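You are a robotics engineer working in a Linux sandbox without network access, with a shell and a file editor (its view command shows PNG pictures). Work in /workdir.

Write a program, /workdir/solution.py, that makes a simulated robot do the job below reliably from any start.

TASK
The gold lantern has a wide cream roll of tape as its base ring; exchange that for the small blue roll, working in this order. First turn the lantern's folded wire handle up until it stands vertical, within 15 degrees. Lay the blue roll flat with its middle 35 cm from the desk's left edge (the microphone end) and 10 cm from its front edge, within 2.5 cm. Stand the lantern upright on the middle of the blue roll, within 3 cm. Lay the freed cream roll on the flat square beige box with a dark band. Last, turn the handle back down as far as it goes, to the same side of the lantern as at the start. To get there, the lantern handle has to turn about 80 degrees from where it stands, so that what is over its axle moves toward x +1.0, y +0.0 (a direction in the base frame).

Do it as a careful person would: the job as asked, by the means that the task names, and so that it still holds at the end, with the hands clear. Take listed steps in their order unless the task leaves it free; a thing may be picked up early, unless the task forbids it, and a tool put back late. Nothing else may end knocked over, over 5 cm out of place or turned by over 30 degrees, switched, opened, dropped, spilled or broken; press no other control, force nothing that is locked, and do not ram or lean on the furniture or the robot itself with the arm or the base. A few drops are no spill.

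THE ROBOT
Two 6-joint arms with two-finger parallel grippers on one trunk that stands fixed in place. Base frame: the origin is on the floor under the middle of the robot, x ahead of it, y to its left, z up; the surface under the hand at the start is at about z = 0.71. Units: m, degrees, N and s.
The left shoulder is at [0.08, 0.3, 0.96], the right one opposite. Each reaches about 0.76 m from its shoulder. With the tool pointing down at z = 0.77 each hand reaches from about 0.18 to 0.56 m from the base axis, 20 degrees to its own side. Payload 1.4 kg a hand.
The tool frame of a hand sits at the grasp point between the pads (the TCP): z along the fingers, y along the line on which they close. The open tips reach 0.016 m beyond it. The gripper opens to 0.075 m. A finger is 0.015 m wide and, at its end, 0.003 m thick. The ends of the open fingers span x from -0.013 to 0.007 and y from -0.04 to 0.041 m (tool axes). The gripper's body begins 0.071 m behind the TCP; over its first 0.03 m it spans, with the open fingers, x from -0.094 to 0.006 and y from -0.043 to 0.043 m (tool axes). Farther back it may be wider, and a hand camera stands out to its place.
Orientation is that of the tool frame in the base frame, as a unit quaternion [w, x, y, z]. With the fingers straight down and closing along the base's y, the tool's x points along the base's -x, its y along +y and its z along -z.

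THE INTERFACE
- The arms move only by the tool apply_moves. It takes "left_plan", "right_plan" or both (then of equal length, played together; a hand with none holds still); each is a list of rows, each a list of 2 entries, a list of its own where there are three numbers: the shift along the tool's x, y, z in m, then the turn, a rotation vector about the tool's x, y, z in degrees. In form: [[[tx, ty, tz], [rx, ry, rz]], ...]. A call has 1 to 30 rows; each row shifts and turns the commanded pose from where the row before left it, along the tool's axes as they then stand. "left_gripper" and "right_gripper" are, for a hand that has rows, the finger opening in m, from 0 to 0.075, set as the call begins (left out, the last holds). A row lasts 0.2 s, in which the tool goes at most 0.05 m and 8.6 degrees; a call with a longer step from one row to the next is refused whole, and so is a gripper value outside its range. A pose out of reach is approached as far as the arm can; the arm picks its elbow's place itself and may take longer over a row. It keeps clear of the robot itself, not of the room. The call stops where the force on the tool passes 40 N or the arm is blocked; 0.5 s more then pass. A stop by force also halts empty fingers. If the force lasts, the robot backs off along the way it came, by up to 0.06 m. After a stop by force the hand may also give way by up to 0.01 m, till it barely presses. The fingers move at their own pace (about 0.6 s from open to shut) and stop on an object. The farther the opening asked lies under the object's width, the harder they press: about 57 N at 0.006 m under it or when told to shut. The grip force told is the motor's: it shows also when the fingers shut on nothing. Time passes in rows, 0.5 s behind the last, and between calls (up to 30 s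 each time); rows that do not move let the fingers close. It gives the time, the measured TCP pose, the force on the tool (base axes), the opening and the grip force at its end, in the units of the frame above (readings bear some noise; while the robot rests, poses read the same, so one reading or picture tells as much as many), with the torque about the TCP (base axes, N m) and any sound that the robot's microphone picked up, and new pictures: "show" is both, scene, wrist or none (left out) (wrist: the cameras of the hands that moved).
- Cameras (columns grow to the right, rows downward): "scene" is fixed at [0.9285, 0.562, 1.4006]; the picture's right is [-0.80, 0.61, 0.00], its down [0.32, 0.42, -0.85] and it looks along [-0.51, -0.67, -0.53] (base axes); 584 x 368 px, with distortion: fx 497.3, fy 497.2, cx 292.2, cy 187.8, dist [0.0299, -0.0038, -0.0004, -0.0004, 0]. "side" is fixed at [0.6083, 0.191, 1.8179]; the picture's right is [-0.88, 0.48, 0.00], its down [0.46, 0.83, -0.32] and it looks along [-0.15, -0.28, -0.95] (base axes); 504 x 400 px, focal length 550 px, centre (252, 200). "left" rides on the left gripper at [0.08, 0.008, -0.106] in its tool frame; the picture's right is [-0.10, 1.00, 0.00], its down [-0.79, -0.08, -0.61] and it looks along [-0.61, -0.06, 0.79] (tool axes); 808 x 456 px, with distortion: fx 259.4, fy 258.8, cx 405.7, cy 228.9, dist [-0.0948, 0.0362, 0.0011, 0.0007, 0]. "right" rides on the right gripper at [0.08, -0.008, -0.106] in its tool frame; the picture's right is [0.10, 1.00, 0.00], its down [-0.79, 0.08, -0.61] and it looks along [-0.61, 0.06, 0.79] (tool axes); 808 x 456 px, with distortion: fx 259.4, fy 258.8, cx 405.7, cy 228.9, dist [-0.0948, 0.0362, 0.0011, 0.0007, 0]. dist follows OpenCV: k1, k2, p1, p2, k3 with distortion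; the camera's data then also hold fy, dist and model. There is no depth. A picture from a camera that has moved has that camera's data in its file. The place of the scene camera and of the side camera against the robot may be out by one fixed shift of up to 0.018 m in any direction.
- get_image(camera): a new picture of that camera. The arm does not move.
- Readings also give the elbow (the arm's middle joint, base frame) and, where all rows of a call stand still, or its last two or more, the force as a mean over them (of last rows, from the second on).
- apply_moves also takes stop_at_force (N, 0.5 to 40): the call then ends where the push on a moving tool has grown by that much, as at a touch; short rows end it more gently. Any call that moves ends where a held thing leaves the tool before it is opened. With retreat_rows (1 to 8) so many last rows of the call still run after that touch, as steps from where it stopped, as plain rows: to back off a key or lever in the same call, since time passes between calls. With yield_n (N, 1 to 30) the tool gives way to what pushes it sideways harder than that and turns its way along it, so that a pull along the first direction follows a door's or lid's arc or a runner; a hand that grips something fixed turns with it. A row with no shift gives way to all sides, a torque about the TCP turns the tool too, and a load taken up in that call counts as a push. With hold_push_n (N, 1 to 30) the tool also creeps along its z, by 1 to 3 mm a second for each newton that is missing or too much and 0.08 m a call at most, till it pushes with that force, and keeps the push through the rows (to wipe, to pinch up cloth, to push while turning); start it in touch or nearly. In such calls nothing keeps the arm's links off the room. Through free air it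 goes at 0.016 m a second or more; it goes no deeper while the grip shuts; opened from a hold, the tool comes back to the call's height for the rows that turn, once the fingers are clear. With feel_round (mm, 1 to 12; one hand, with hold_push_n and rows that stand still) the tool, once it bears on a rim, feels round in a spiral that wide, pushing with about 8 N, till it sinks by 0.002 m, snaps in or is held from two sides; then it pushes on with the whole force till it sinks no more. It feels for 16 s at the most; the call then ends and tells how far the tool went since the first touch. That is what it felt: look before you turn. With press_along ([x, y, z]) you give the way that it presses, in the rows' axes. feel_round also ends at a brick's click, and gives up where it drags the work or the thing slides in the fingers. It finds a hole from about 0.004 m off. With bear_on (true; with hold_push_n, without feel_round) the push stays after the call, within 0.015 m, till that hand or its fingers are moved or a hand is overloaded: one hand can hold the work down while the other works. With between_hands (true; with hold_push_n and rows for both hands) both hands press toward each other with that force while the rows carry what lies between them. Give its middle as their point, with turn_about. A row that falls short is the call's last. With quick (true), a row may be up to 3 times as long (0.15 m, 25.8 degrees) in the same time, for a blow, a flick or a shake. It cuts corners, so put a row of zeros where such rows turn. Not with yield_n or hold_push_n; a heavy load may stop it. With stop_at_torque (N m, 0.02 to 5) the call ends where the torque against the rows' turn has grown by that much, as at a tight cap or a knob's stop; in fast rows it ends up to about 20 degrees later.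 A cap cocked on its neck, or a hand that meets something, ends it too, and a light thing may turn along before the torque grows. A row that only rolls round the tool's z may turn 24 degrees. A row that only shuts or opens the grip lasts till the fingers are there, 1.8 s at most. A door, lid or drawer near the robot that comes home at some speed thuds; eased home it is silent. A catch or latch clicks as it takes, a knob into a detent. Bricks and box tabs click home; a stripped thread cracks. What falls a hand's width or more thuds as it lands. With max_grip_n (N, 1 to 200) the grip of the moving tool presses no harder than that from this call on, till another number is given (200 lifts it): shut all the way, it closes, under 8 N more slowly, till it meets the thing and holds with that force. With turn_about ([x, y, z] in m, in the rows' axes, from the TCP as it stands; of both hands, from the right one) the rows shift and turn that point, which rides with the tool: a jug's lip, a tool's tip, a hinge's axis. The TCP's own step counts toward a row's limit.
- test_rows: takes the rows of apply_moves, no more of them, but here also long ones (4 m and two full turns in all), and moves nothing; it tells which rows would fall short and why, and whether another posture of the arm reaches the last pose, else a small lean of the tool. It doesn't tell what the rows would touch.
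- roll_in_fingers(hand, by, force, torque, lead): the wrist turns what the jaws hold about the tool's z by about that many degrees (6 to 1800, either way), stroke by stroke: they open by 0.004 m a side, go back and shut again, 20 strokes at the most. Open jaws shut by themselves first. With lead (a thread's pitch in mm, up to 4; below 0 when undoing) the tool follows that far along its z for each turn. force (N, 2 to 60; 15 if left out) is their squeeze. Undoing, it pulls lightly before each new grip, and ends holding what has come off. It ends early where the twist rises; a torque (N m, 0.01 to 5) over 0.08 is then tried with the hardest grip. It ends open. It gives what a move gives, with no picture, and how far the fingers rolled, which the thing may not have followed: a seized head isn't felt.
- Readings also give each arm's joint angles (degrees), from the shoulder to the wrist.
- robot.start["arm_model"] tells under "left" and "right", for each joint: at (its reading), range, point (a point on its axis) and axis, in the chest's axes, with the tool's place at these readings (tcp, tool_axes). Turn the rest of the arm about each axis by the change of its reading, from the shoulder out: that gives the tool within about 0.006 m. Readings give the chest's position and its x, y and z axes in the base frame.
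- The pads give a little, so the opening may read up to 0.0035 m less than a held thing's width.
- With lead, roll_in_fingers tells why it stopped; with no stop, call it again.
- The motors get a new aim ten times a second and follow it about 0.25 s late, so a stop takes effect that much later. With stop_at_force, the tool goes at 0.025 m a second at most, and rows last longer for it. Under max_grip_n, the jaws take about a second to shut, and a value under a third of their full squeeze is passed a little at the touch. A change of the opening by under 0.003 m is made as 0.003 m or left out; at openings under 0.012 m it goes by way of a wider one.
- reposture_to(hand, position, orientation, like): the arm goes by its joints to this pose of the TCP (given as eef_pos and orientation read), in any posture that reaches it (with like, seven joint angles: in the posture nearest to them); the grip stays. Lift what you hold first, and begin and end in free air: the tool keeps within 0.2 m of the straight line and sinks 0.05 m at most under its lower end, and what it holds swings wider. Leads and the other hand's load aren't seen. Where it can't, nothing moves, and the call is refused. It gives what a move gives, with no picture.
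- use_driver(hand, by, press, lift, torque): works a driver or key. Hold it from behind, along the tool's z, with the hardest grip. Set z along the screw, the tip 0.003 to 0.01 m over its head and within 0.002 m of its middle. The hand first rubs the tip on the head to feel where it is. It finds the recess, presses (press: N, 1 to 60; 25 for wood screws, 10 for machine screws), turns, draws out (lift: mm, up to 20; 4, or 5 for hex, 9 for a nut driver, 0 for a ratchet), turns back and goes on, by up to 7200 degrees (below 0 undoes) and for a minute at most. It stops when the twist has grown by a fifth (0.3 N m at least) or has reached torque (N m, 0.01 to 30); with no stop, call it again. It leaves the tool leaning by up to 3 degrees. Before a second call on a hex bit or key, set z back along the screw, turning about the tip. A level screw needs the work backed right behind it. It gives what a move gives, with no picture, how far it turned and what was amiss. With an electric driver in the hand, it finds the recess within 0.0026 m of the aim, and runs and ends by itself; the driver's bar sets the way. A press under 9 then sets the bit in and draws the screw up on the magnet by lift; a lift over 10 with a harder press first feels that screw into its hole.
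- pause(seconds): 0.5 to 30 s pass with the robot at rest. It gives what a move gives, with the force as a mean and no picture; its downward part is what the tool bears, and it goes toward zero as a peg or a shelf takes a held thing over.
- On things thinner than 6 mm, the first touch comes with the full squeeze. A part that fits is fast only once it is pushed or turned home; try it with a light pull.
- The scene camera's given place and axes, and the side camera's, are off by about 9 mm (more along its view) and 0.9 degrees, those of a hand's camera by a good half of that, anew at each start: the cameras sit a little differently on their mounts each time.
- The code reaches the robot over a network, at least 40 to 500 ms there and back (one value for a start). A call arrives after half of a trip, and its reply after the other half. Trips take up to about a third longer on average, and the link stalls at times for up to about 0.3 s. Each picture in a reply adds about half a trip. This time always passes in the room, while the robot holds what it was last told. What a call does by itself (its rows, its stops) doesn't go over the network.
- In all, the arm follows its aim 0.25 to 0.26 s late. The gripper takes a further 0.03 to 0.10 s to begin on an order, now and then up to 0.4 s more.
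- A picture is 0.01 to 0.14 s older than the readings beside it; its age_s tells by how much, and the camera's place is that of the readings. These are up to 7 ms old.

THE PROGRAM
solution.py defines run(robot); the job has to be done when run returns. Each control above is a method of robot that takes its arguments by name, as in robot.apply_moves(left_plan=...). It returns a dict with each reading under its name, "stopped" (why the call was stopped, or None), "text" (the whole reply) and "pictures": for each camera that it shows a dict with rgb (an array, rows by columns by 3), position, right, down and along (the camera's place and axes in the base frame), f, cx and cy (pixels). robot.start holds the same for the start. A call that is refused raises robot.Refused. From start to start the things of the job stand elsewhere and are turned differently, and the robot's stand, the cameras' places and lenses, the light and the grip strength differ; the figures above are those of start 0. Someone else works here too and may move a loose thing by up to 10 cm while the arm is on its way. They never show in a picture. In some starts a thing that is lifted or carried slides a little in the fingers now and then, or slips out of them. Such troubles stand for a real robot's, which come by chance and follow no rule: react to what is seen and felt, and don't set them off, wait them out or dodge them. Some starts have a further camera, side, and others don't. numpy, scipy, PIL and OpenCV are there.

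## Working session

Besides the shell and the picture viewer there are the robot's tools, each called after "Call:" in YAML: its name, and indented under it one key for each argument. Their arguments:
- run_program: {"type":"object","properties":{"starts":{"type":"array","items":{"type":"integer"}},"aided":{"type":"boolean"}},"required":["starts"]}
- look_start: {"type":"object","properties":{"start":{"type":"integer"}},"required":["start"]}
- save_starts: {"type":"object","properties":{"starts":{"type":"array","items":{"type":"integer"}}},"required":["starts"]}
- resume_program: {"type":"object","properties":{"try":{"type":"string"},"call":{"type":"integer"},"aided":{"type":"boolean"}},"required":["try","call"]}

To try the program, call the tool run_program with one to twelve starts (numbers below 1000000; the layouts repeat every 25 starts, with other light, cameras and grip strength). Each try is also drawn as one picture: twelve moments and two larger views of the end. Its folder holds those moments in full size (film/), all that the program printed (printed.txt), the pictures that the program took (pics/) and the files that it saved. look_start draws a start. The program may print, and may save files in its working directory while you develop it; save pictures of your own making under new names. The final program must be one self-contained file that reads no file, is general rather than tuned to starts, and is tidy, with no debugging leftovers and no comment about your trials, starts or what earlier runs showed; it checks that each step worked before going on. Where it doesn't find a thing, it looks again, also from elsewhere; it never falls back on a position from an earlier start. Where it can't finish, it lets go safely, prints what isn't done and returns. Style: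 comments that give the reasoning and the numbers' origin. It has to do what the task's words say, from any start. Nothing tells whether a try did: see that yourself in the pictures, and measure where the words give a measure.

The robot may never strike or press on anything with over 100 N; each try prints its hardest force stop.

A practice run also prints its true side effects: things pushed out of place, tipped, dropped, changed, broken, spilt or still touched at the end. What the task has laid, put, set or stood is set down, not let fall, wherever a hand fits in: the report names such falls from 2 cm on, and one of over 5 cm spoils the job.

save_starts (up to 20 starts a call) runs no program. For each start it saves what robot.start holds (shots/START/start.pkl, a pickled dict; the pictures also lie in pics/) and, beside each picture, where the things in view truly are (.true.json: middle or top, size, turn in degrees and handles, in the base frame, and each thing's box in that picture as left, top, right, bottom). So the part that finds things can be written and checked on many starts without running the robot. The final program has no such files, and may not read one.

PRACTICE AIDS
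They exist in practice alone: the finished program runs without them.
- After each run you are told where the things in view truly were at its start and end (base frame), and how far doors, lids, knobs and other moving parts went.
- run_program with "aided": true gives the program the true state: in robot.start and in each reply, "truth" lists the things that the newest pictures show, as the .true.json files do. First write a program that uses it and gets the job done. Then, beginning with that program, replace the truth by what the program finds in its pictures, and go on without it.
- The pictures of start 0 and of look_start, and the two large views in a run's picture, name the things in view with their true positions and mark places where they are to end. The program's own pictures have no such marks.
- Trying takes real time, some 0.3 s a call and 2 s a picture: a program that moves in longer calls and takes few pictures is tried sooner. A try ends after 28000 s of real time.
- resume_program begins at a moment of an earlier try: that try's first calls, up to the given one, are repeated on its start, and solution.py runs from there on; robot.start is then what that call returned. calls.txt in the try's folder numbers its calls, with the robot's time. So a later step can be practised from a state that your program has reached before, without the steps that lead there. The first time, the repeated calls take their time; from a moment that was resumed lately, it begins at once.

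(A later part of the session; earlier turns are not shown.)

Call:
run_program:
  starts: [14,23,24,0,10,22]
  aided: true

```text
start 14: the program ran to its end; ended at 274 s after 169 calls; force stops 0; side effects: none; picture: runs/015_start14/film.png
truly, at the start (base frame, m): lantern handle middle [0.358, -0.12, 0.787], turned to 80.0 degrees (shut -80.0, open 80.0); insulating tape middle [0.397, -0.337, 0.722], turned 46.0 degrees; desk left side top [0.47, 0.12, 0.71], turned -90.0 degrees; table lantern middle [0.45, -0.12, 0.805], turned -90.0 degrees; masking tape middle [0.45, -0.12, 0.725], turned -90.0 degrees; sealed box of bass strings middle [0.554, -0.371, 0.72], turned -6.0 degrees; microphone mute button middle [0.471, 0.241, 0.893], slid to -0.0 (shut 0.0, open 0.002); microphone middle [0.464, 0.224, 0.86], turned to -0.0 degrees (shut -10.0, open 45.0); microphone arm middle [0.485, 0.346, 0.813], turned to 0.0 degrees (shut -50.0, open 15.0); microphone forearm middle [0.556, 0.34, 0.884], turned to -0.0 degrees (shut -40.0, open 60.0); lantern dial middle [0.45, -0.12, 0.876], turned to 120.0 degrees (shut 0.0, open 180.0); felt desk mat middle [0.513, -0.342, 0.711], turned -90.0 degrees; headset middle [0.55, 0.485, 0.801], turned -90.0 degrees; small monitor middle [0.728, -0.318, 0.846], turned to -0.0 degrees (shut 0.0, open 20.0); palm pad middle [0.429, -0.59, 0.72]; thumb ball middle [0.547, -0.569, 0.74], turned to -0.0 degrees (shut 0.0, open 360.0)
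truly, at the end (base frame, m): lantern handle middle [0.353, 0.054, 0.778], turned to 80.0 degrees (shut -80.0, open 80.0); insulating tape middle [0.438, 0.083, 0.719], turned 86.0 degrees; desk left side top [0.47, 0.12, 0.71], turned -90.0 degrees; table lantern middle [0.439, 0.083, 0.796], turned -71.0 degrees; masking tape middle [0.557, -0.369, 0.739], turned -93.0 degrees; sealed box of bass strings middle [0.554, -0.371, 0.72], turned -6.0 degrees; microphone mute button middle [0.471, 0.241, 0.893], slid to -0.0 (shut 0.0, open 0.002); microphone arm middle [0.485, 0.346, 0.813], turned to 0.0 degrees (shut -50.0, open 15.0); microphone forearm middle [0.556, 0.34, 0.884], turned to -0.0 degrees (shut -40.0, open 60.0); microphone middle [0.464, 0.224, 0.86], turned to -0.0 degrees (shut -10.0, open 45.0); lantern dial middle [0.439, 0.083, 0.867], turned to 120.0 degrees (shut 0.0, open 180.0); felt desk mat middle [0.513, -0.342, 0.711], turned -90.0 degrees; headset middle [0.55, 0.485, 0.801], turned -90.0 degrees
truly, parts that move: lantern handle turns from -80 (shut) to 80 (open) degrees: 80 at the start, -1.5 to 80 on the way, 80 at the end; microphone mute button slides from 0 (shut) to 2 (open) mm: -0 at the start, -0 to -0 on the way, -0 at the end; microphone turns from -10 (shut) to 45 (open) degrees: -0 at the start, -0 to -0 on the way, -0 at the end; microphone arm turns from -50 (shut) to 15 (open) degrees: 0 at the start, 0 to 0 on the way, 0 at the end; microphone forearm turns from -40 (shut) to 60 (open) degrees: -0 at the start, -0 to -0 on the way, -0 at the end; lantern dial turns from 0 (shut) to 180 (open) degrees: 120 at the start, 120 to 120 on the way, 120 at the end; small monitor turns from 0 (shut) to 20 (open) degrees: -0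 at the start, -0 to -0 on the way, -0 at the end; thumb ball turns from 0 (shut) to 360 (open) degrees: -0 at the start, -0 to -0 on the way, -0 at the end

start 23: the program ran to its end; ended at 247 s after 139 calls; force stops 0; side effects: none; picture: runs/015_start23/film.png
truly, at the start (base frame, m): lantern handle middle [0.358, -0.12, 0.787], turned to 80.0 degrees (shut -80.0, open 80.0); insulating tape middle [0.407, -0.316, 0.722], turned -161.0 degrees; desk left side top [0.47, 0.12, 0.71], turned -90.0 degrees; table lantern middle [0.45, -0.12, 0.805], turned -90.0 degrees; masking tape middle [0.45, -0.12, 0.725], turned -90.0 degrees; sealed box of bass strings middle [0.595, -0.221, 0.72], turned -157.0 degrees; microphone mute button middle [0.471, 0.241, 0.893], slid to -0.0 (shut 0.0, open 0.002); microphone middle [0.464, 0.224, 0.86], turned to -0.0 degrees (shut -10.0, open 45.0); microphone arm middle [0.485, 0.346, 0.813], turned to 0.0 degrees (shut -50.0, open 15.0); microphone forearm middle [0.556, 0.34, 0.884], turned to -0.0 degrees (shut -40.0, open 60.0); lantern dial middle [0.45, -0.12, 0.876], turned to 120.0 degrees (shut 0.0, open 180.0); felt desk mat middle [0.513, -0.342, 0.711], turned -90.0 degrees; headset middle [0.55, 0.485, 0.801], turned -90.0 degrees; palm pad middle [0.429, -0.59, 0.72]; small monitor middle [0.728, -0.318, 0.846], turned to -0.0 degrees (shut 0.0, open 20.0); thumb ball middle [0.547, -0.569, 0.74], turned to -0.0 degrees (shut 0.0, open 360.0)
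truly, at the end (base frame, m): lantern handle middle [0.359, 0.054, 0.778], turned to 80.0 degrees (shut -80.0, open 80.0); insulating tape middle [0.443, 0.086, 0.719], turned -113.0 degrees; desk left side top [0.47, 0.12, 0.71], turned -90.0 degrees; table lantern middle [0.445, 0.086, 0.796], turned -69.0 degrees; masking tape middle [0.595, -0.219, 0.739], turned -91.0 degrees; sealed box of bass strings middle [0.595, -0.221, 0.72], turned -157.0 degrees; microphone mute button middle [0.471, 0.241, 0.893], slid to -0.0 (shut 0.0, open 0.002); microphone arm middle [0.485, 0.346, 0.813], turned to 0.0 degrees (shut -50.0, open 15.0); microphone forearm middle [0.556, 0.34, 0.884], turned to -0.0 degrees (shut -40.0, open 60.0); microphone middle [0.464, 0.224, 0.86], turned to -0.0 degrees (shut -10.0, open 45.0); lantern dial middle [0.445, 0.086, 0.867], turned to 120.0 degrees (shut 0.0, open 180.0); headset middle [0.55, 0.485, 0.801], turned -90.0 degrees; felt desk mat middle [0.513, -0.342, 0.711], turned -90.0 degrees; small monitor middle [0.728, -0.318, 0.846], turned to -0.0 degrees (shut 0.0, open 20.0)
truly, parts that move: lantern handle turns from -80 (shut) to 80 (open) degrees: 80 at the start, 0.7 to 80 on the way, 80 at the end; microphone mute button slides from 0 (shut) to 2 (open) mm: -0 at the start, -0 to -0 on the way, -0 at the end; microphone turns from -10 (shut) to 45 (open) degrees: -0 at the start, -0 to -0 on the way, -0 at the end; microphone arm turns from -50 (shut) to 15 (open) degrees: 0 at the start, 0 to 0 on the way, 0 at the end; microphone forearm turns from -40 (shut) to 60 (open) degrees: -0 at the start, -0 to -0 on the way, -0 at the end; lantern dial turns from 0 (shut) to 180 (open) degrees: 120 at the start, 120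 to 120 on the way, 120 at the end; small monitor turns from 0 (shut) to 20 (open) degrees: -0 at the start, -0 to -0 on the way, -0 at the end; thumb ball turns from 0 (shut) to 360 (open) degrees: -0 at the start, -0 to -0 on the way, -0 at the end

start 24: the program ran to its end; ended at 272 s after 144 calls; force stops 0; side effects: none; picture: runs/015_start24/film.png
truly, at the start (base frame, m): lantern handle middle [0.358, -0.17, 0.787], turned to 80.0 degrees (shut -80.0, open 80.0); insulating tape middle [0.473, -0.403, 0.722], turned -109.0 degrees; desk left side top [0.47, 0.07, 0.71], turned -90.0 degrees; table lantern middle [0.45, -0.17, 0.805], turned -90.0 degrees; masking tape middle [0.45, -0.17, 0.725], turned -90.0 degrees; sealed box of bass strings middle [0.595, -0.254, 0.72], turned 79.0 degrees; microphone arm middle [0.485, 0.296, 0.813], turned to 0.0 degrees (shut -50.0, open 15.0); microphone mute button middle [0.471, 0.191, 0.893], slid to -0.0 (shut 0.0, open 0.002); lantern dial middle [0.45, -0.17, 0.876], turned to 120.0 degrees (shut 0.0, open 180.0); microphone middle [0.464, 0.174, 0.86], turned to -0.0 degrees (shut -10.0, open 45.0); microphone forearm middle [0.556, 0.29, 0.884], turned to -0.0 degrees (shut -40.0, open 60.0); felt desk mat middle [0.513, -0.392, 0.711], turned -90.0 degrees; headset middle [0.55, 0.435, 0.801], turned -90.0 degrees; small monitor middle [0.728, -0.368, 0.846], turned to -0.0 degrees (shut 0.0, open 20.0); brown phone middle [0.707, -0.109, 0.828], turned 1.0 degrees; steel tumbler middle [0.661, 0.056, 0.796], turned -90.0 degrees
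truly, at the end (base frame, m): lantern handle middle [0.361, 0.006, 0.778], turned to 80.0 degrees (shut -80.0, open 80.0); insulating tape middle [0.442, 0.035, 0.719], turned -62.0 degrees; desk left side top [0.47, 0.07, 0.71], turned -90.0 degrees; table lantern middle [0.447, 0.036, 0.796], turned -71.0 degrees; masking tape middle [0.597, -0.252, 0.739], turned -91.0 degrees; sealed box of bass strings middle [0.595, -0.254, 0.72], turned 79.0 degrees; lantern dial middle [0.447, 0.036, 0.867], turned to 120.0 degrees (shut 0.0, open 180.0); microphone arm middle [0.485, 0.296, 0.813], turned to 0.0 degrees (shut -50.0, open 15.0); microphone mute button middle [0.471, 0.191, 0.893], slid to -0.0 (shut 0.0, open 0.002); microphone forearm middle [0.556, 0.29, 0.884], turned to -0.0 degrees (shut -40.0, open 60.0); microphone middle [0.464, 0.174, 0.86], turned to -0.0 degrees (shut -10.0, open 45.0); headset middle [0.55, 0.435, 0.801], turned -90.0 degrees; felt desk mat middle [0.513, -0.392, 0.711], turned -90.0 degrees; brown phone middle [0.707, -0.109, 0.828], turned 1.0 degrees
truly, parts that move: lantern handle turns from -80 (shut) to 80 (open) degrees: 80 at the start, -0.4 to 80 on the way, 80 at the end; microphone arm turns from -50 (shut) to 15 (open) degrees: 0 at the start, 0 to 0 on the way, 0 at the end; microphone mute button slides from 0 (shut) to 2 (open) mm: -0 at the start, -0 to -0 on the way, -0 at the end; lantern dial turns from 0 (shut) to 180 (open) degrees: 120 at the start, 120 to 120 on the way, 120 at the end; microphone turns from -10 (shut) to 45 (open) degrees: -0 at the start, -0 to -0 on the way, -0 at the end; microphone forearm turns from -40 (shut) to 60 (open) degrees: -0 at the start, -0 to -0 on the way, -0 at the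 end; small monitor turns from 0 (shut) to 20 (open) degrees: -0 at the start, -0 to -0 on the way, -0 at the end; thumb ball turns from 0 (shut) to 360 (open) degrees: -0 at the start, -0 to -0 on the way, -0 at the end

start 0: the program ran to its end; ended at 237 s after 142 calls; force stops 0; side effects: none; picture: runs/015_start0/film.png
truly, at the start (base frame, m): lantern handle middle [0.408, -0.12, 0.787], turned to 80.0 degrees (shut -80.0, open 80.0); insulating tape middle [0.493, -0.254, 0.722], turned 162.0 degrees; desk left side top [0.52, 0.12, 0.71], turned -90.0 degrees; table lantern middle [0.5, -0.12, 0.805], turned -90.0 degrees; masking tape middle [0.5, -0.12, 0.725], turned -90.0 degrees; sealed box of bass strings middle [0.643, -0.351, 0.72], turned -91.0 degrees; microphone mute button middle [0.521, 0.241, 0.893], slid to -0.0 (shut 0.0, open 0.002); microphone middle [0.514, 0.224, 0.86], turned to -0.0 degrees (shut -10.0, open 45.0); microphone arm middle [0.535, 0.346, 0.813], turned to 0.0 degrees (shut -50.0, open 15.0); lantern dial middle [0.5, -0.12, 0.876], turned to 120.0 degrees (shut 0.0, open 180.0); microphone forearm middle [0.606, 0.34, 0.884], turned to -0.0 degrees (shut -40.0, open 60.0); felt desk mat middle [0.563, -0.342, 0.711], turned -90.0 degrees; headset middle [0.6, 0.485, 0.801], turned -90.0 degrees; palm pad middle [0.479, -0.59, 0.72]; thumb ball middle [0.597, -0.569, 0.74], turned to -0.0 degrees (shut 0.0, open 360.0); steel tumbler middle [0.711, 0.106, 0.796], turned -90.0 degrees
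truly, at the end (base frame, m): lantern handle middle [0.409, 0.05, 0.778], turned to 80.0 degrees (shut -80.0, open 80.0); insulating tape middle [0.492, 0.081, 0.719], turned 163.0 degrees; desk left side top [0.52, 0.12, 0.71], turned -90.0 degrees; table lantern middle [0.495, 0.081, 0.796], turned -70.0 degrees; masking tape middle [0.644, -0.347, 0.739], turned -91.0 degrees; sealed box of bass strings middle [0.643, -0.351, 0.72], turned -91.0 degrees; microphone mute button middle [0.521, 0.241, 0.893], slid to -0.0 (shut 0.0, open 0.002); microphone arm middle [0.535, 0.346, 0.813], turned to 0.0 degrees (shut -50.0, open 15.0); microphone middle [0.514, 0.224, 0.86], turned to -0.0 degrees (shut -10.0, open 45.0); microphone forearm middle [0.606, 0.34, 0.884], turned to -0.0 degrees (shut -40.0, open 60.0); lantern dial middle [0.495, 0.081, 0.867], turned to 120.0 degrees (shut 0.0, open 180.0); felt desk mat middle [0.563, -0.342, 0.711], turned -90.0 degrees; headset middle [0.6, 0.485, 0.801], turned -90.0 degrees
truly, parts that move: lantern handle turns from -80 (shut) to 80 (open) degrees: 80 at the start, -1 to 80 on the way, 80 at the end; microphone mute button slides from 0 (shut) to 2 (open) mm: -0 at the start, -0 to -0 on the way, -0 at the end; microphone turns from -10 (shut) to 45 (open) degrees: -0 at the start, -0 to -0 on the way, -0 at the end; microphone arm turns from -50 (shut) to 15 (open) degrees: 0 at the start, 0 to 0 on the way, 0 at the end; lantern dial turns from 0 (shut) to 180 (open) degrees: 120 at the start, 120 to 120 on the way, 120 at the end; microphone forearm turns from -40 (shut) to 60 (open) degrees: -0 at the start, -0 to -0 on the way, -0 at the end; thumb ball turns from 0 (shut) to 360 (open) degrees: -0 at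 the start, -0 to -0 on the way, -0 at the end; small monitor turns from 0 (shut) to 20 (open) degrees: -0 at the start, -0 to -0 on the way, -0 at the end

start 10: the program ran to its end; ended at 230 s after 146 calls; force stops 0; side effects: none; picture: runs/015_start10/film.png
truly, at the start (base frame, m): lantern handle middle [0.358, -0.12, 0.787], turned to 80.0 degrees (shut -80.0, open 80.0); insulating tape middle [0.387, -0.238, 0.722], turned 11.0 degrees; desk left side top [0.47, 0.12, 0.71], turned -90.0 degrees; table lantern middle [0.45, -0.12, 0.805], turned -90.0 degrees; masking tape middle [0.45, -0.12, 0.725], turned -90.0 degrees; sealed box of bass strings middle [0.57, -0.372, 0.72], turned -33.0 degrees; microphone mute button middle [0.471, 0.241, 0.893], slid to -0.0 (shut 0.0, open 0.002); microphone middle [0.464, 0.224, 0.86], turned to -0.0 degrees (shut -10.0, open 45.0); microphone arm middle [0.485, 0.346, 0.813], turned to 0.0 degrees (shut -50.0, open 15.0); microphone forearm middle [0.556, 0.34, 0.884], turned to -0.0 degrees (shut -40.0, open 60.0); lantern dial middle [0.45, -0.12, 0.876], turned to 120.0 degrees (shut 0.0, open 180.0); felt desk mat middle [0.513, -0.342, 0.711], turned -90.0 degrees; headset middle [0.55, 0.485, 0.801], turned -90.0 degrees; small monitor middle [0.728, -0.318, 0.846], turned to -0.0 degrees (shut 0.0, open 20.0); palm pad middle [0.429, -0.59, 0.72]; steel tumbler middle [0.661, 0.106, 0.796], turned -90.0 degrees
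truly, at the end (base frame, m): lantern handle middle [0.36, 0.047, 0.778], turned to 80.0 degrees (shut -80.0, open 80.0); insulating tape middle [0.444, 0.076, 0.719], turned 61.0 degrees; desk left side top [0.47, 0.12, 0.71], turned -90.0 degrees; table lantern middle [0.448, 0.074, 0.796], turned -73.0 degrees; masking tape middle [0.572, -0.373, 0.739], turned -93.0 degrees; sealed box of bass strings middle [0.571, -0.373, 0.72], turned -34.0 degrees; microphone mute button middle [0.471, 0.241, 0.893], slid to -0.0 (shut 0.0, open 0.002); microphone arm middle [0.485, 0.346, 0.813], turned to 0.0 degrees (shut -50.0, open 15.0); microphone forearm middle [0.556, 0.34, 0.884], turned to -0.0 degrees (shut -40.0, open 60.0); microphone middle [0.464, 0.224, 0.86], turned to -0.0 degrees (shut -10.0, open 45.0); lantern dial middle [0.448, 0.074, 0.867], turned to 120.0 degrees (shut 0.0, open 180.0); headset middle [0.55, 0.485, 0.801], turned -90.0 degrees; felt desk mat middle [0.513, -0.342, 0.711], turned -90.0 degrees; small monitor middle [0.728, -0.318, 0.846], turned to -0.0 degrees (shut 0.0, open 20.0)
truly, parts that move: lantern handle turns from -80 (shut) to 80 (open) degrees: 80 at the start, -0.9 to 80 on the way, 80 at the end; microphone mute button slides from 0 (shut) to 2 (open) mm: -0 at the start, -0 to -0 on the way, -0 at the end; microphone turns from -10 (shut) to 45 (open) degrees: -0 at the start, -0 to -0 on the way, -0 at the end; microphone arm turns from -50 (shut) to 15 (open) degrees: 0 at the start, 0 to 0 on the way, 0 at the end; microphone forearm turns from -40 (shut) to 60 (open) degrees: -0 at the start, -0 to -0 on the way, -0 at the end; lantern dial turns from 0 (shut) to 180 (open) degrees: 120 at the start, 120 to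 120 on the way, 120 at the end; small monitor turns from 0 (shut) to 20 (open) degrees: -0 at the start, -0 to -0 on the way, -0 at the end; thumb ball turns from 0 (shut) to 360 (open) degrees: -0 at the start, -0 to -0 on the way, -0 at the end

start 22: the program ran to its end; ended at 230 s after 135 calls; force stops 0; side effects: none; picture: runs/015_start22/film.png
truly, at the start (base frame, m): lantern handle middle [0.408, -0.17, 0.787], turned to 80.0 degrees (shut -80.0, open 80.0); insulating tape middle [0.476, -0.363, 0.722], turned 168.0 degrees; desk left side top [0.52, 0.07, 0.71], turned -90.0 degrees; table lantern middle [0.5, -0.17, 0.805], turned -90.0 degrees; masking tape middle [0.5, -0.17, 0.725], turned -90.0 degrees; sealed box of bass strings middle [0.6, -0.413, 0.72], turned 17.0 degrees; microphone arm middle [0.535, 0.296, 0.813], turned to 0.0 degrees (shut -50.0, open 15.0); microphone mute button middle [0.521, 0.191, 0.893], slid to -0.0 (shut 0.0, open 0.002); lantern dial middle [0.5, -0.17, 0.876], turned to 120.0 degrees (shut 0.0, open 180.0); microphone middle [0.514, 0.174, 0.86], turned to -0.0 degrees (shut -10.0, open 45.0); microphone forearm middle [0.606, 0.29, 0.884], turned to -0.0 degrees (shut -40.0, open 60.0); felt desk mat middle [0.563, -0.392, 0.711], turned -90.0 degrees; headset middle [0.6, 0.435, 0.801], turned -90.0 degrees; palm pad middle [0.479, -0.64, 0.72]; small monitor middle [0.778, -0.368, 0.846], turned to -0.0 degrees (shut 0.0, open 20.0); thumb ball middle [0.597, -0.619, 0.74], turned to -0.0 degrees (shut 0.0, open 360.0)
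truly, at the end (base frame, m): lantern handle middle [0.41, -0.001, 0.778], turned to 80.0 degrees (shut -80.0, open 80.0); insulating tape middle [0.492, 0.029, 0.719], turned -145.0 degrees; desk left side top [0.52, 0.07, 0.71], turned -90.0 degrees; table lantern middle [0.496, 0.029, 0.796], turned -71.0 degrees; masking tape middle [0.605, -0.41, 0.739], turned -90.0 degrees; sealed box of bass strings middle [0.6, -0.413, 0.72], turned 17.0 degrees; lantern dial middle [0.496, 0.029, 0.867], turned to 120.0 degrees (shut 0.0, open 180.0); microphone mute button middle [0.521, 0.191, 0.893], slid to -0.0 (shut 0.0, open 0.002); microphone arm middle [0.535, 0.296, 0.813], turned to 0.0 degrees (shut -50.0, open 15.0); microphone forearm middle [0.606, 0.29, 0.884], turned to -0.0 degrees (shut -40.0, open 60.0); microphone middle [0.514, 0.174, 0.86], turned to -0.0 degrees (shut -10.0, open 45.0); headset middle [0.6, 0.435, 0.801], turned -90.0 degrees; felt desk mat middle [0.563, -0.392, 0.711], turned -90.0 degrees
truly, parts that move: lantern handle turns from -80 (shut) to 80 (open) degrees: 80 at the start, -1.6 to 80 on the way, 80 at the end; microphone arm turns from -50 (shut) to 15 (open) degrees: 0 at the start, 0 to 0 on the way, 0 at the end; microphone mute button slides from 0 (shut) to 2 (open) mm: -0 at the start, -0 to -0 on the way, -0 at the end; lantern dial turns from 0 (shut) to 180 (open) degrees: 120 at the start, 120 to 120 on the way, 120 at the end; microphone turns from -10 (shut) to 45 (open) degrees: -0 at the start, -0 to -0 on the way, -0 at the end; microphone forearm turns from -40 (shut) to 60 (open) degrees: -0 at the start, -0 to -0 on the way, -0 at the end; small monitor turns from 0 (shut) to 20 (open) degrees: -0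 at the start, -0 to -0 on the way, -0 at the end; thumb ball turns from 0 (shut) to 360 (open) degrees: -0 at the start, -0 to -0 on the way, -0 at the end
```

```bash
cd /workdir; ls; wc -l src/*.py; cat dev/build.sh; ls runs | tail -20; for d in runs/015_*; do echo == $d; grep -E "!!|END|FAIL|False" $d/log.txt | cut -c1-200; done
```

```text
common.py
dev
pics
runs
shots
solution.py
src
start0
  153 src/p1.py
  254 src/p2.py
  335 src/p3.py
  527 src/p4.py
 1269 total
#!/bin/bash
cd /workdir
if [ "$1" = final ]; then cat src/p?.py > solution.py; else (cat src/p?.py; echo "TRUE_MAT=${1:-0}"; cat dev/hooks.py) > solution.py; fi
python3 -c "import ast;ast.parse(open('solution.py').read())" && wc -l solution.py
011_start8
012_start4
013_start4
013_start6
013_start7
013_start8
014_start11
014_start12
014_start14
014_start16
014_start18
014_start19
014_start20
014_start9
015_start0
015_start10
015_start14
015_start22
015_start23
015_start24
== runs/015_start0
spot box False 0.31 sup 0.40 
END bl[100 73 0] cr[252 -355 17] bo[251 -359 3] la[103 73 19] yaw20 h80.0 left_edge [0.421 0.828 2.   ] calls 142 pics 28 cpu 27
== runs/015_start10
  spot lantern False 0.79 sup 0.51 wire 0.25 
spot box False 0.19 sup 0.36 
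END bl[102 68 0] cr[230 -381 17] bo[229 -381 3] la[106 66 19] yaw17 h80.0 left_edge [0.417 0.753 2.   ] calls 146 pics 28 cpu 24
== runs/015_start14
spot box False 0.16 sup 0.44 
  !! moved table lantern [3 3 -1] call 163
END bl[96 75 0] cr[215 -377 17] bo[212 -379 3] la[97 75 19] yaw19 h80.0 left_edge [0.423 0.822 2.   ] calls 169 pics 32 cpu 29
== runs/015_start22
spot box False 0.23 sup 0.43 
  !! moved table lantern [4 2 -2] call 129
END bl[100 71 0] cr[213 -368 17] bo[208 -371 3] la[104 71 19] yaw19 h80.0 left_edge [0.419 0.772 2.   ] calls 135 pics 28 cpu 27
== runs/015_start23
spot box False 0.24 sup 0.49 
  !! moved table lantern [3 3 -2] call 133
END bl[101 78 0] cr[253 -227 17] bo[253 -229 3] la[103 78 19] yaw21 h80.0 left_edge [0.425 0.842 2.   ] calls 139 pics 28 cpu 25
== runs/015_start24
  !! moved insulating tape [-15 8 1] call 33
  !! moved insulating tape [-42 23 0] call 34
  spot blue False 0.15 sup 0.46 
  !! moved insulating tape [-10 6 -1] call 35
spot box False 0.19 sup 0.42 
END bl[100 77 0] cr[255 -210 17] bo[253 -212 3] la[105 78 19] yaw19 h80.0 left_edge [0.423 0.827 2.   ] calls 144 pics 30 cpu 26
```

```bash
cd /workdir; cat src/p1.py src/p2.py
```

```text
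"""Swap the lantern's cream base ring for the blue roll.

The arms' readings are off by up to 7 degrees, so everything is measured with the hand
cameras.  The dark desk mat is the landmark: its outline tells in each picture where the
camera really is, and that in turn corrects a running model of the arm.

All places are in the mat's frame: origin on the desk top at the mat's front left corner,
x to the back, y to the left, z up.  Units are metres and degrees.
"""
import cv2
import numpy as np
from scipy.ndimage import gaussian_filter1d, maximum_filter, maximum_filter1d
from scipy.spatial.transform import Rotation

# From the task.
DESK_HEIGHT = 0.71
GOAL_FROM_LEFT, GOAL_FROM_FRONT = 0.35, 0.10
HANDLE_STOP = 80.0
OPEN = 0.075

# Sizes of the things, as measured.
MAT_DEPTH, MAT_WIDTH, MAT_TOP = 0.342, 0.70, 0.003
DESK_FRONT = -0.002     # the mat lies along the desk's front edge
BLUE_RADIUS, BLUE_CORE, BLUE_HEIGHT = 0.031, 0.019, 0.019
CREAM_RADIUS, CREAM_HOLE, CREAM_HEIGHT = 0.056, 0.038, 0.025
BOX_HALF, BOX_BAND, BOX_HEIGHT = 0.055, 0.033, 0.014
# The lantern, with heights over its foot: a dish, the bulb on it, a glowing ring on top.
DISH_RADIUS, DISH_HEIGHT = 0.052, 0.031
BULB_RADIUS, BULB_LOW, BULB_HIGH = 0.0205, 0.034, 0.052
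RING_RADIUS, RING_HEIGHT = 0.0268, 0.134
AXLE_HEIGHT = 0.033
HANDLE_LENGTH, HANDLE_HALF, HANDLE_BEND, WIRE_RADIUS = 0.160, 0.0545, 0.059, 0.003

# The arm, from robot.start["arm_model"].  Its joints are taken in the order azimuth,
# shoulder, elbow, wrist pitch, wrist yaw, roll.
SHOULDER, SHOULDER_OFFSET = np.array([0.06, 0.3, 0.96]), 0.02
UPPER_ARM, FOREARM, WRIST, ELBOW_BEND = 0.264, 0.2522, 0.0739, 13.75
HAND = np.array([0.0439, 0.0, 0.1664])
JOINT_LOW = np.array([-130.0, -88.0, 20.0, -88.0, -88.0, -118.0])
JOINT_HIGH = np.array([130.0, 118.0, 175.0, 88.0, 88.0, 118.0])
# How far each soft joint comes to rest from its aim, fitted to the readings: a part that is
# always there, a part against the way it last moved, and its give for each N m of load.
SAG = np.array([0.15, 0.2, 1.3, -0.7, -0.15, 0.2])
FRICTION = np.array([0.15, 0.6, 0.45, 0.25, 0.35, 0.3])
GIVE = np.array([0.0, 0.75, 1.5, 4.0, 5.5, 5.5])

UP = np.array([0.0, 0.0, 1.0])


class Trouble(Exception):
    """A step could not be done."""


# ---------------------------------------------------------------- poses and kinematics
# A pose is a 4 x 4 matrix.  These functions also take whole stacks of poses or angles.

def pose(position=(0, 0, 0), rotation=np.eye(3)):
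    position, rotation = np.asarray(position, float), np.asarray(rotation, float)
    result = np.zeros(np.broadcast_shapes(position.shape[:-1], rotation.shape[:-2]) + (4, 4))
    result[..., :3, :3], result[..., :3, 3], result[..., 3, 3] = rotation, position, 1
    return result


def vector(*parts):
    return np.stack(np.broadcast_arrays(*parts), -1).astype(float)


def grid(*values):
    return [axis.ravel() for axis in np.meshgrid(*values, indexing="ij")]


def turn(axes, *angles):
    """Turns about the moving axes named, one after the other."""
    result = np.eye(3)
    for axis, angle in zip(axes, angles):
        i = "XYZ".index(axis)
        j, k = (i + 1) % 3, (i + 2) % 3
        cos, sin = np.cos(np.radians(angle)), np.sin(np.radians(angle))
        step = np.zeros(np.shape(angle) + (3, 3))
        step[..., i, i], step[..., j, j], step[..., k, k] = 1, cos, cos
        step[..., k, j], step[..., j, k] = sin, -sin
        result = result @ step
    return result


def spin(rotvec):
    rotvec = np.asarray(rotvec, float)
    matrices = Rotation.from_rotvec(rotvec.reshape(-1, 3), degrees=True).as_matrix()
    return matrices.reshape(rotvec.shape + (3,))


def twist(six):
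    """The pose for a shift and a rotation vector."""
    return pose(six[..., :3], spin(six[..., 3:]))


def between(start, end):
    """The shift and rotation vector, in start's axes, that lead to end."""
    step = np.linalg.inv(start) @ end
    return np.r_[step[:3, 3], Rotation.from_matrix(step[:3, :3]).as_rotvec(degrees=True)]


def place(frame, points):
    """Points given in a frame, as seen from outside it."""
    return points @ frame[..., :3, :3].swapaxes(-1, -2) + frame[..., None, :3, 3]


def raised(frame, height):
    return pose(height * UP) @ frame


def facing(heading, tilt=0.0, lean=0.0):
    """A tool orientation.  From straight down, with the camera looking along the heading,
    tilt swings the fingers ahead and lean swings them to the left."""
    return turn("ZXY", heading, lean, 180.0 - np.asarray(tilt))


def forward(joints, side):
    """The tool's pose in the base frame, and the places of the elbow, the wrist, the
    knuckle and the motor that stands out from it."""
    azimuth, shoulder, elbow, pitch, yaw, roll = np.moveaxis(joints, -1, 0)
    outward = turn("Z", azimuth)[..., 0]
    point = SHOULDER * [1, side, 1] + SHOULDER_OFFSET * outward
    points = []
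    for length, angle in ((UPPER_ARM, shoulder), (FOREARM, shoulder + elbow - ELBOW_BEND),
                          (WRIST, shoulder + elbow + pitch)):
        angle = np.radians(angle)[..., None]
        point = point + length * (np.sin(angle) * outward + np.cos(angle) * UP)
        points.append(point)
    knuckle = turn("ZY", azimuth, shoulder + elbow + pitch)
    points.append(point - 0.06 * knuckle[..., 0])
    rotation = knuckle @ turn("XZ", yaw, roll)
    return pose(point + rotation @ HAND, rotation), np.stack(points, -2)


def inverse(tool, side):
    """The joint angles for a tool pose.  Out of reach, the elbow comes out under its limit."""
    rotation = tool[..., :3, :3]
    x, y, z = np.moveaxis(tool[..., :3, 3] - rotation @ HAND - SHOULDER * [1, side, 1], -1, 0)
    azimuth = np.arctan2(y, x)
    local = turn("Z", -np.degrees(azimuth)) @ rotation
    hand = np.arctan2(local[..., 0, 2], local[..., 2, 2]) % (2 * np.pi)
    yaw = -np.arcsin(np.clip(local[..., 1, 2], -1, 1))
    roll = np.arctan2(local[..., 1, 0], local[..., 1, 1])
    out, up = np.hypot(x, y) - SHOULDER_OFFSET - WRIST * np.sin(hand), z - WRIST * np.cos(hand)
    cosine = (out**2 + up**2 - UPPER_ARM**2 - FOREARM**2) / (2 * UPPER_ARM * FOREARM)
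    bend = np.arccos(np.clip(cosine, -1, 1)) - np.maximum(cosine - 1, 0)
    shoulder = np.arctan2(out, up) - np.arctan2(FOREARM * np.sin(bend),
                                                UPPER_ARM + FOREARM * np.cos(bend))
    elbow = bend + np.radians(ELBOW_BEND)
    return np.degrees(vector(azimuth, shoulder, elbow, hand - shoulder - elbow, yaw, roll))


# ---------------------------------------------------------------- outlines
# An outline is an array of short pieces, each with two ends, that run with the brighter
# side on their left as the camera sees them.

def pieces(points):
    return np.stack([points[:-1], points[1:]], 1)


def line(start, end, step=0.012):
    count = max(1, round(np.linalg.norm(np.subtract(end, start)) / step))
    return pieces(np.linspace(start, end, count + 1))


def circle(radius, z, start=0, end=360):
    angles = np.radians(np.linspace(start, end, round(abs(end - start) / 12) + 1))
    return pieces(vector(radius * np.cos(angles), radius * np.sin(angles), z))


def barrel(radius, low, high, eye):
    """An upright cylinder from above: the near half of its foot, the far half of its top."""
    near = np.degrees(np.arctan2(eye[1], eye[0]))
    return np.vstack([circle(radius, low, near - 90, near + 90),
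                      circle(radius, high, near + 90, near + 270)])


def mat_outline():
    """The mat's sides, short of their round corners, and the desk's front edge beside it."""
    back, right, z, corner = MAT_DEPTH, -MAT_WIDTH, MAT_TOP / 2, 0.015
    return np.vstack([line([0, right + corner, z], [0, -corner, z]),
                      line([corner, 0, z], [back - corner, 0, z], 0.008),
                      line([back, -corner, z], [back, right + corner, z]),
                      line([back - corner, right, z], [corner, right, z]),
                      line([DESK_FRONT, 0.28, 0], [DESK_FRONT, 0.01, 0])])


def corner_outline():
    """The desk's front left corner, which is rounded, and what shows of its left edge."""
    radius = 0.035
    return np.vstack([line([0.14, 0, 0], [radius, 0, 0], 0.005),
                      circle(radius, 0, 90, 180) + [radius, -radius, 0]])


def blue_outline(eye=None):
    """With no eye given, only the top face."""
    outer = (circle(BLUE_RADIUS, BLUE_HEIGHT) if eye is None
             else barrel(BLUE_RADIUS, 0, BLUE_HEIGHT, eye))
    return np.vstack([outer, circle(BLUE_CORE, BLUE_HEIGHT, 360, 0)])


def cream_outline(eye=None):
    """The top face, which is brighter than the walls."""
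    return np.vstack([circle(CREAM_RADIUS, CREAM_HEIGHT), circle(CREAM_HOLE, CREAM_HEIGHT, 360, 0)])


def lid_outline(start, end):
    """A strip of the box's lid, between two values of x."""
    half = BOX_HALF
    corners = vector([start, end, end, start, start], [-half, -half, half, half, -half], BOX_HEIGHT)
    return np.vstack([line(*side, 0.007) for side in pieces(corners)])


def glow_outline(eye=None):
    """The lantern's bulb, and its ring round the dial."""
    ring = circle(RING_RADIUS, RING_HEIGHT)
    if eye is None:
        return np.vstack([ring, circle(BULB_RADIUS + 0.001, (BULB_LOW + BULB_HIGH) / 2)])
    bulb = barrel(BULB_RADIUS, BULB_LOW, BULB_HIGH, eye)
    return np.vstack([ring, bulb]) if eye[2] > RING_HEIGHT + 0.04 else bulb


def handle_points(angle, count=25):
    """The wire's middle line in the lantern's frame; a positive angle folds it toward -x."""
    bend, straight = np.linspace(0, np.pi, count), HANDLE_LENGTH - HANDLE_BEND
    legs = np.linspace(0.015, straight, count // 2, endpoint=False)
    out = np.r_[legs, straight + HANDLE_BEND * np.sin(bend), legs[::-1]]
    side = HANDLE_HALF * np.r_[np.ones_like(legs), np.cos(bend), -np.ones_like(legs)]
    angle = np.radians(angle)[..., None]
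    return vector(-out * np.sin(angle), side, AXLE_HEIGHT + out * np.cos(angle))


def handle_outline(angle, eye):
    wire = pieces(handle_points(angle))
    left = np.cross(eye - wire, (wire[:, 1] - wire[:, 0])[:, None])
    radius = WIRE_RADIUS + 0.004 * np.linalg.norm(eye - wire, axis=-1)    # blur adds a pixel
    left *= (radius / np.linalg.norm(left, axis=-1))[..., None]
    return np.vstack([wire - left, (wire + left)[:, ::-1]])


def finger_outline():
    """Both open fingers as the hand's camera sees them, in tool axes (fitted to pictures)."""
    outer = [[.0067, .0602, -.0639], [.0094, .0582, -.0539], [.0077, .0584, -.0480],
             [.0078, .0438, -.0134], [.0074, .0386, .0165]]
    tip = [[.0064, .0407, .0147], [.0063, .0380, .0149]]
    inner = [[-.0004, .0363, .0133], [-.0167, .0365, -.0045], [-.0441, .0384, -.0351]]
    finger = np.vstack([line(start, end, 0.0035) for part in (outer, tip, inner)
                        for start, end in zip(part, part[1:])])
    return np.vstack([finger[:, ::-1], finger * [1, -1, 1]])


# ---------------------------------------------------------------- pictures

def sample(image, pixels):
    """The image's values at these pixels; NaN outside it."""
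    pixels = np.clip(pixels, -9, 9999).astype(np.float32)
    return cv2.remap(image, pixels[..., 0], pixels[..., 1], cv2.INTER_LINEAR,
                     borderMode=cv2.BORDER_CONSTANT, borderValue=np.nan)


def given_pose(data):
    """A camera's pose in the base frame, as the robot tells it."""
    axes = np.transpose([data["right"], data["down"], data["along"]])
    return pose(data["position"], Rotation.from_matrix(axes).as_matrix())


class Picture:
    """A picture and its camera's pose.  Its channels are logarithms, so that an edge is as
    strong in any light and under any colour cast; the offsets calm the grain in the dark."""

    def __init__(self, data, camera):
        self.focal = np.array([data["f"], data.get("fy", data["f"])])
        self.centre = np.array([data["cx"], data["cy"]])
        self.distortion = data.get("dist", np.zeros(5))
        self.camera = camera
        rgb = cv2.GaussianBlur(data["rgb"].astype(np.float32), (0, 0), 0.8) + 12
        red, green, blue = cv2.split(np.log(rgb))
        self.light, self.blue = np.log(rgb.mean(2)), blue - red
        # Closing small dark gaps fills in the white glints on the gold wire.
        self.gold = cv2.morphologyEx(2 * red - 1.45 * green - 0.5 * blue, cv2.MORPH_CLOSE,
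                                     cv2.getStructuringElement(cv2.MORPH_ELLIPSE, (5, 5)))

    def pixels(self, points, camera=None):
        camera = self.camera if camera is None else camera
        local = (points - camera[:3, 3]) @ camera[:3, :3]
        depth = np.maximum(local[..., 2], 1e-3)
        x, y = local[..., 0] / depth, local[..., 1] / depth
        k1, k2, p1, p2, _ = self.distortion
        square = np.minimum(x * x + y * y, 6)   # the lens model holds no farther out
        radial = 1 + k1 * square + k2 * square**2
        return self.centre + self.focal * vector(
            x * radial + 2 * p1 * x * y + p2 * (square + 2 * x * x),
            y * radial + p1 * (square + 2 * y * y) + 2 * p2 * x * y)

    def hide(self, points):
        """Blank what lies behind the hull of these points."""
        hull = cv2.convexHull(self.pixels(points).astype(np.int32))
        for channel in (self.light, self.blue, self.gold):
            cv2.fillConvexPoly(channel, hull, np.nan)

    def search(self, channel, outline, area, yaws=(0,), cell=0.002):
        """How well an outline fits, from -1 to 1, for each yaw and each place in an area
        (x from, x to, y from, y to).  Gives the scores and their (x, y, yaw)."""
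        pad = int(np.linalg.norm(outline[..., :2], axis=-1).max() / cell) + 2
        xs, ys = (np.arange(low - pad * cell, high + pad * cell, cell)
                  for low, high in np.reshape(area, (2, 2)))
        scores = np.zeros((len(yaws), len(xs), len(ys)), np.float32)
        for z in np.unique(outline[:, 0, 2]):
            # The picture as seen from straight above, were all of it at this height.
            top = sample(channel, self.pixels(vector(xs[:, None], ys, z)))
            slope = np.nan_to_num(np.gradient(top))
            slope /= np.hypot(np.hypot(*slope), 0.06)
            slope = [cv2.GaussianBlur(part, (0, 0), 1.0) for part in slope]
            for score, yaw in zip(scores, yaws):
                level = outline[outline[:, 0, 2] == z] @ turn("Z", yaw).T
                left = np.cross(UP, level[:, 1] - level[:, 0])
                left /= np.linalg.norm(left, axis=1)[:, None] * len(outline)
                cells = np.rint(level.mean(1)[:, :2] / cell).astype(int) + pad
                for part, weight in zip(slope, left.T):
                    kernel = np.zeros((2 * pad + 1, 2 * pad + 1), np.float32)
                    np.add.at(kernel, tuple(cells.T), weight)
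                    score += cv2.filter2D(part, -1, kernel)
        places = vector(xs[pad:-pad, None], ys[pad:-pad], np.array(yaws)[:, None, None])
        return scores[:, pad:-pad, pad:-pad], places


def search_handle(picture, foot, yaws, angles):
    """For each yaw of the lantern and each angle of its handle, how well the wire lies on a
    gold streak, up to 1."""
    frames = pose(foot, turn("Z", yaws[:, None]))
    points = place(frames, handle_points(angles)).reshape(len(yaws) * len(angles), -1, 3)
    pixels = picture.pixels(points)
    left = np.gradient(pixels, axis=1)[..., ::-1] * [1, -1]
    distance = np.linalg.norm(points - picture.camera[:3, 3], axis=-1, keepdims=True)
    left *= ((3 + 2 * WIRE_RADIUS * picture.focal[0] / distance)
             / (np.linalg.norm(left, axis=-1, keepdims=True) + 1e-9))
    gold = cv2.GaussianBlur(picture.gold, (0, 0), 1.2)
    beside = np.maximum(sample(gold, pixels + left), sample(gold, pixels - left))
    streak = np.nan_to_num(sample(gold, pixels) - beside)
    return np.clip(streak / 0.2, -0.3, 1).mean(1).reshape(len(yaws), len(angles))


def best_place(scores, places):
    return places.reshape(-1, 3)[scores.argmax()], scores.max()


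def fit_edges(image, pixels, first, reach):
    """Pull an outline onto an image's edges.  pixels(x) draws it for the unknowns x, each
    expected at 0 +- 1; edges are sought up to `reach` pixels from where the first guess has
    them.  Gives x, its covariance, and how well each piece in view is borne out, from 0 to 1."""
    count = len(first)

    def across(x, reach):
        """The rise in brightness across each piece, and how the unknowns move the piece."""
        ends = pixels(x)
        along = ends[:, 1] - ends[:, 0]
        length = np.linalg.norm(along, axis=1)[:, None] + 1e-9
        left = along[:, ::-1] * [1, -1] / length
        offsets = left[:, None] * np.arange(-reach - 1, reach + 2)[:, None]
        profile = np.mean([sample(image, (ends[:, 0] + share * along)[:, None] + offsets)
                           for share in (1 / 6, 3 / 6, 5 / 6)], 0)
        rise = np.maximum(np.nan_to_num(profile[:, 2:] - profile[:, :-2]), 0) * (length < 60)
        motion = [((pixels(x + 0.01 * unit) - ends).mean(1) * left).sum(1) / 0.01
                  for unit in np.eye(count)]
        return rise, np.transpose(motion)

    def trust(rise):
        return rise**2 / (rise**2 + 0.12**2)

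    # First try many random guesses against blurred edges, and breed the best with less blur.
    random = np.random.default_rng(0)
    rise, motion = across(first, reach)
    seen = rise.max(1) > 0
    rise, motion = trust(rise[seen]), motion[seen]
    guesses = np.vstack([first, random.normal(size=(3000, count)) * 1.2])
    for blur in (6, 4, 3, 2, 1.5, 1, 0.7):
        wide = gaussian_filter1d(maximum_filter1d(rise, 2 * int(blur) + 1), blur / 2 + 0.3)
        wide[:, [0, -1]] = 0
        shifts = np.clip(np.rint((guesses - first) @ motion.T) + reach, 0, 2 * reach).astype(int)
        scores = wide[np.arange(len(wide)), shifts].sum(1) - (guesses**2).sum(1) / 2
        guesses = guesses[np.argsort(-scores)[:30]]
        stiffness = motion.T @ motion * count / (len(motion) + 1) / blur**2 + np.eye(count)
        spread = np.linalg.inv(np.linalg.cholesky(4 * stiffness))
        children = np.repeat(guesses, 40, 0) + random.normal(size=(1200, count)) @ spread
        guesses = np.vstack([guesses, children])
    x = guesses[0]

    # Then least squares on the nearest edge of each piece, with outliers weighed down.
    for near in (5, 4, 3, 3):
        rise, motion = across(x, near)
        offsets = np.arange(-near, near + 1)
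        peak = np.clip((rise * np.exp(-0.5 * (offsets / (near - 1))**2)).argmax(1), 1, 2 * near - 1)
        before, top, after = (rise[np.arange(len(rise)), peak + i] for i in (-1, 0, 1))
        curve = np.minimum(before - 2 * top + after, -1e-6)
        wanted = offsets[peak] + np.clip((before - after) / curve / 2, -1, 1)
        quality = trust(top) * (top >= np.maximum(before, after))
        step = np.zeros(count)
        for scale in (3, 2, 1.5, 1, 1, 1):
            support = quality / (1 + ((wanted - motion @ step) / scale)**2)**2
            stiffness = motion.T @ (motion * support[:, None]) + np.eye(count)
            step = np.linalg.solve(stiffness, motion.T @ (support * wanted) - x)
        x = x + step
    in_view = np.isfinite(sample(image, pixels(x))).all(1)
    return x, np.linalg.inv(stiffness), support[in_view]
```

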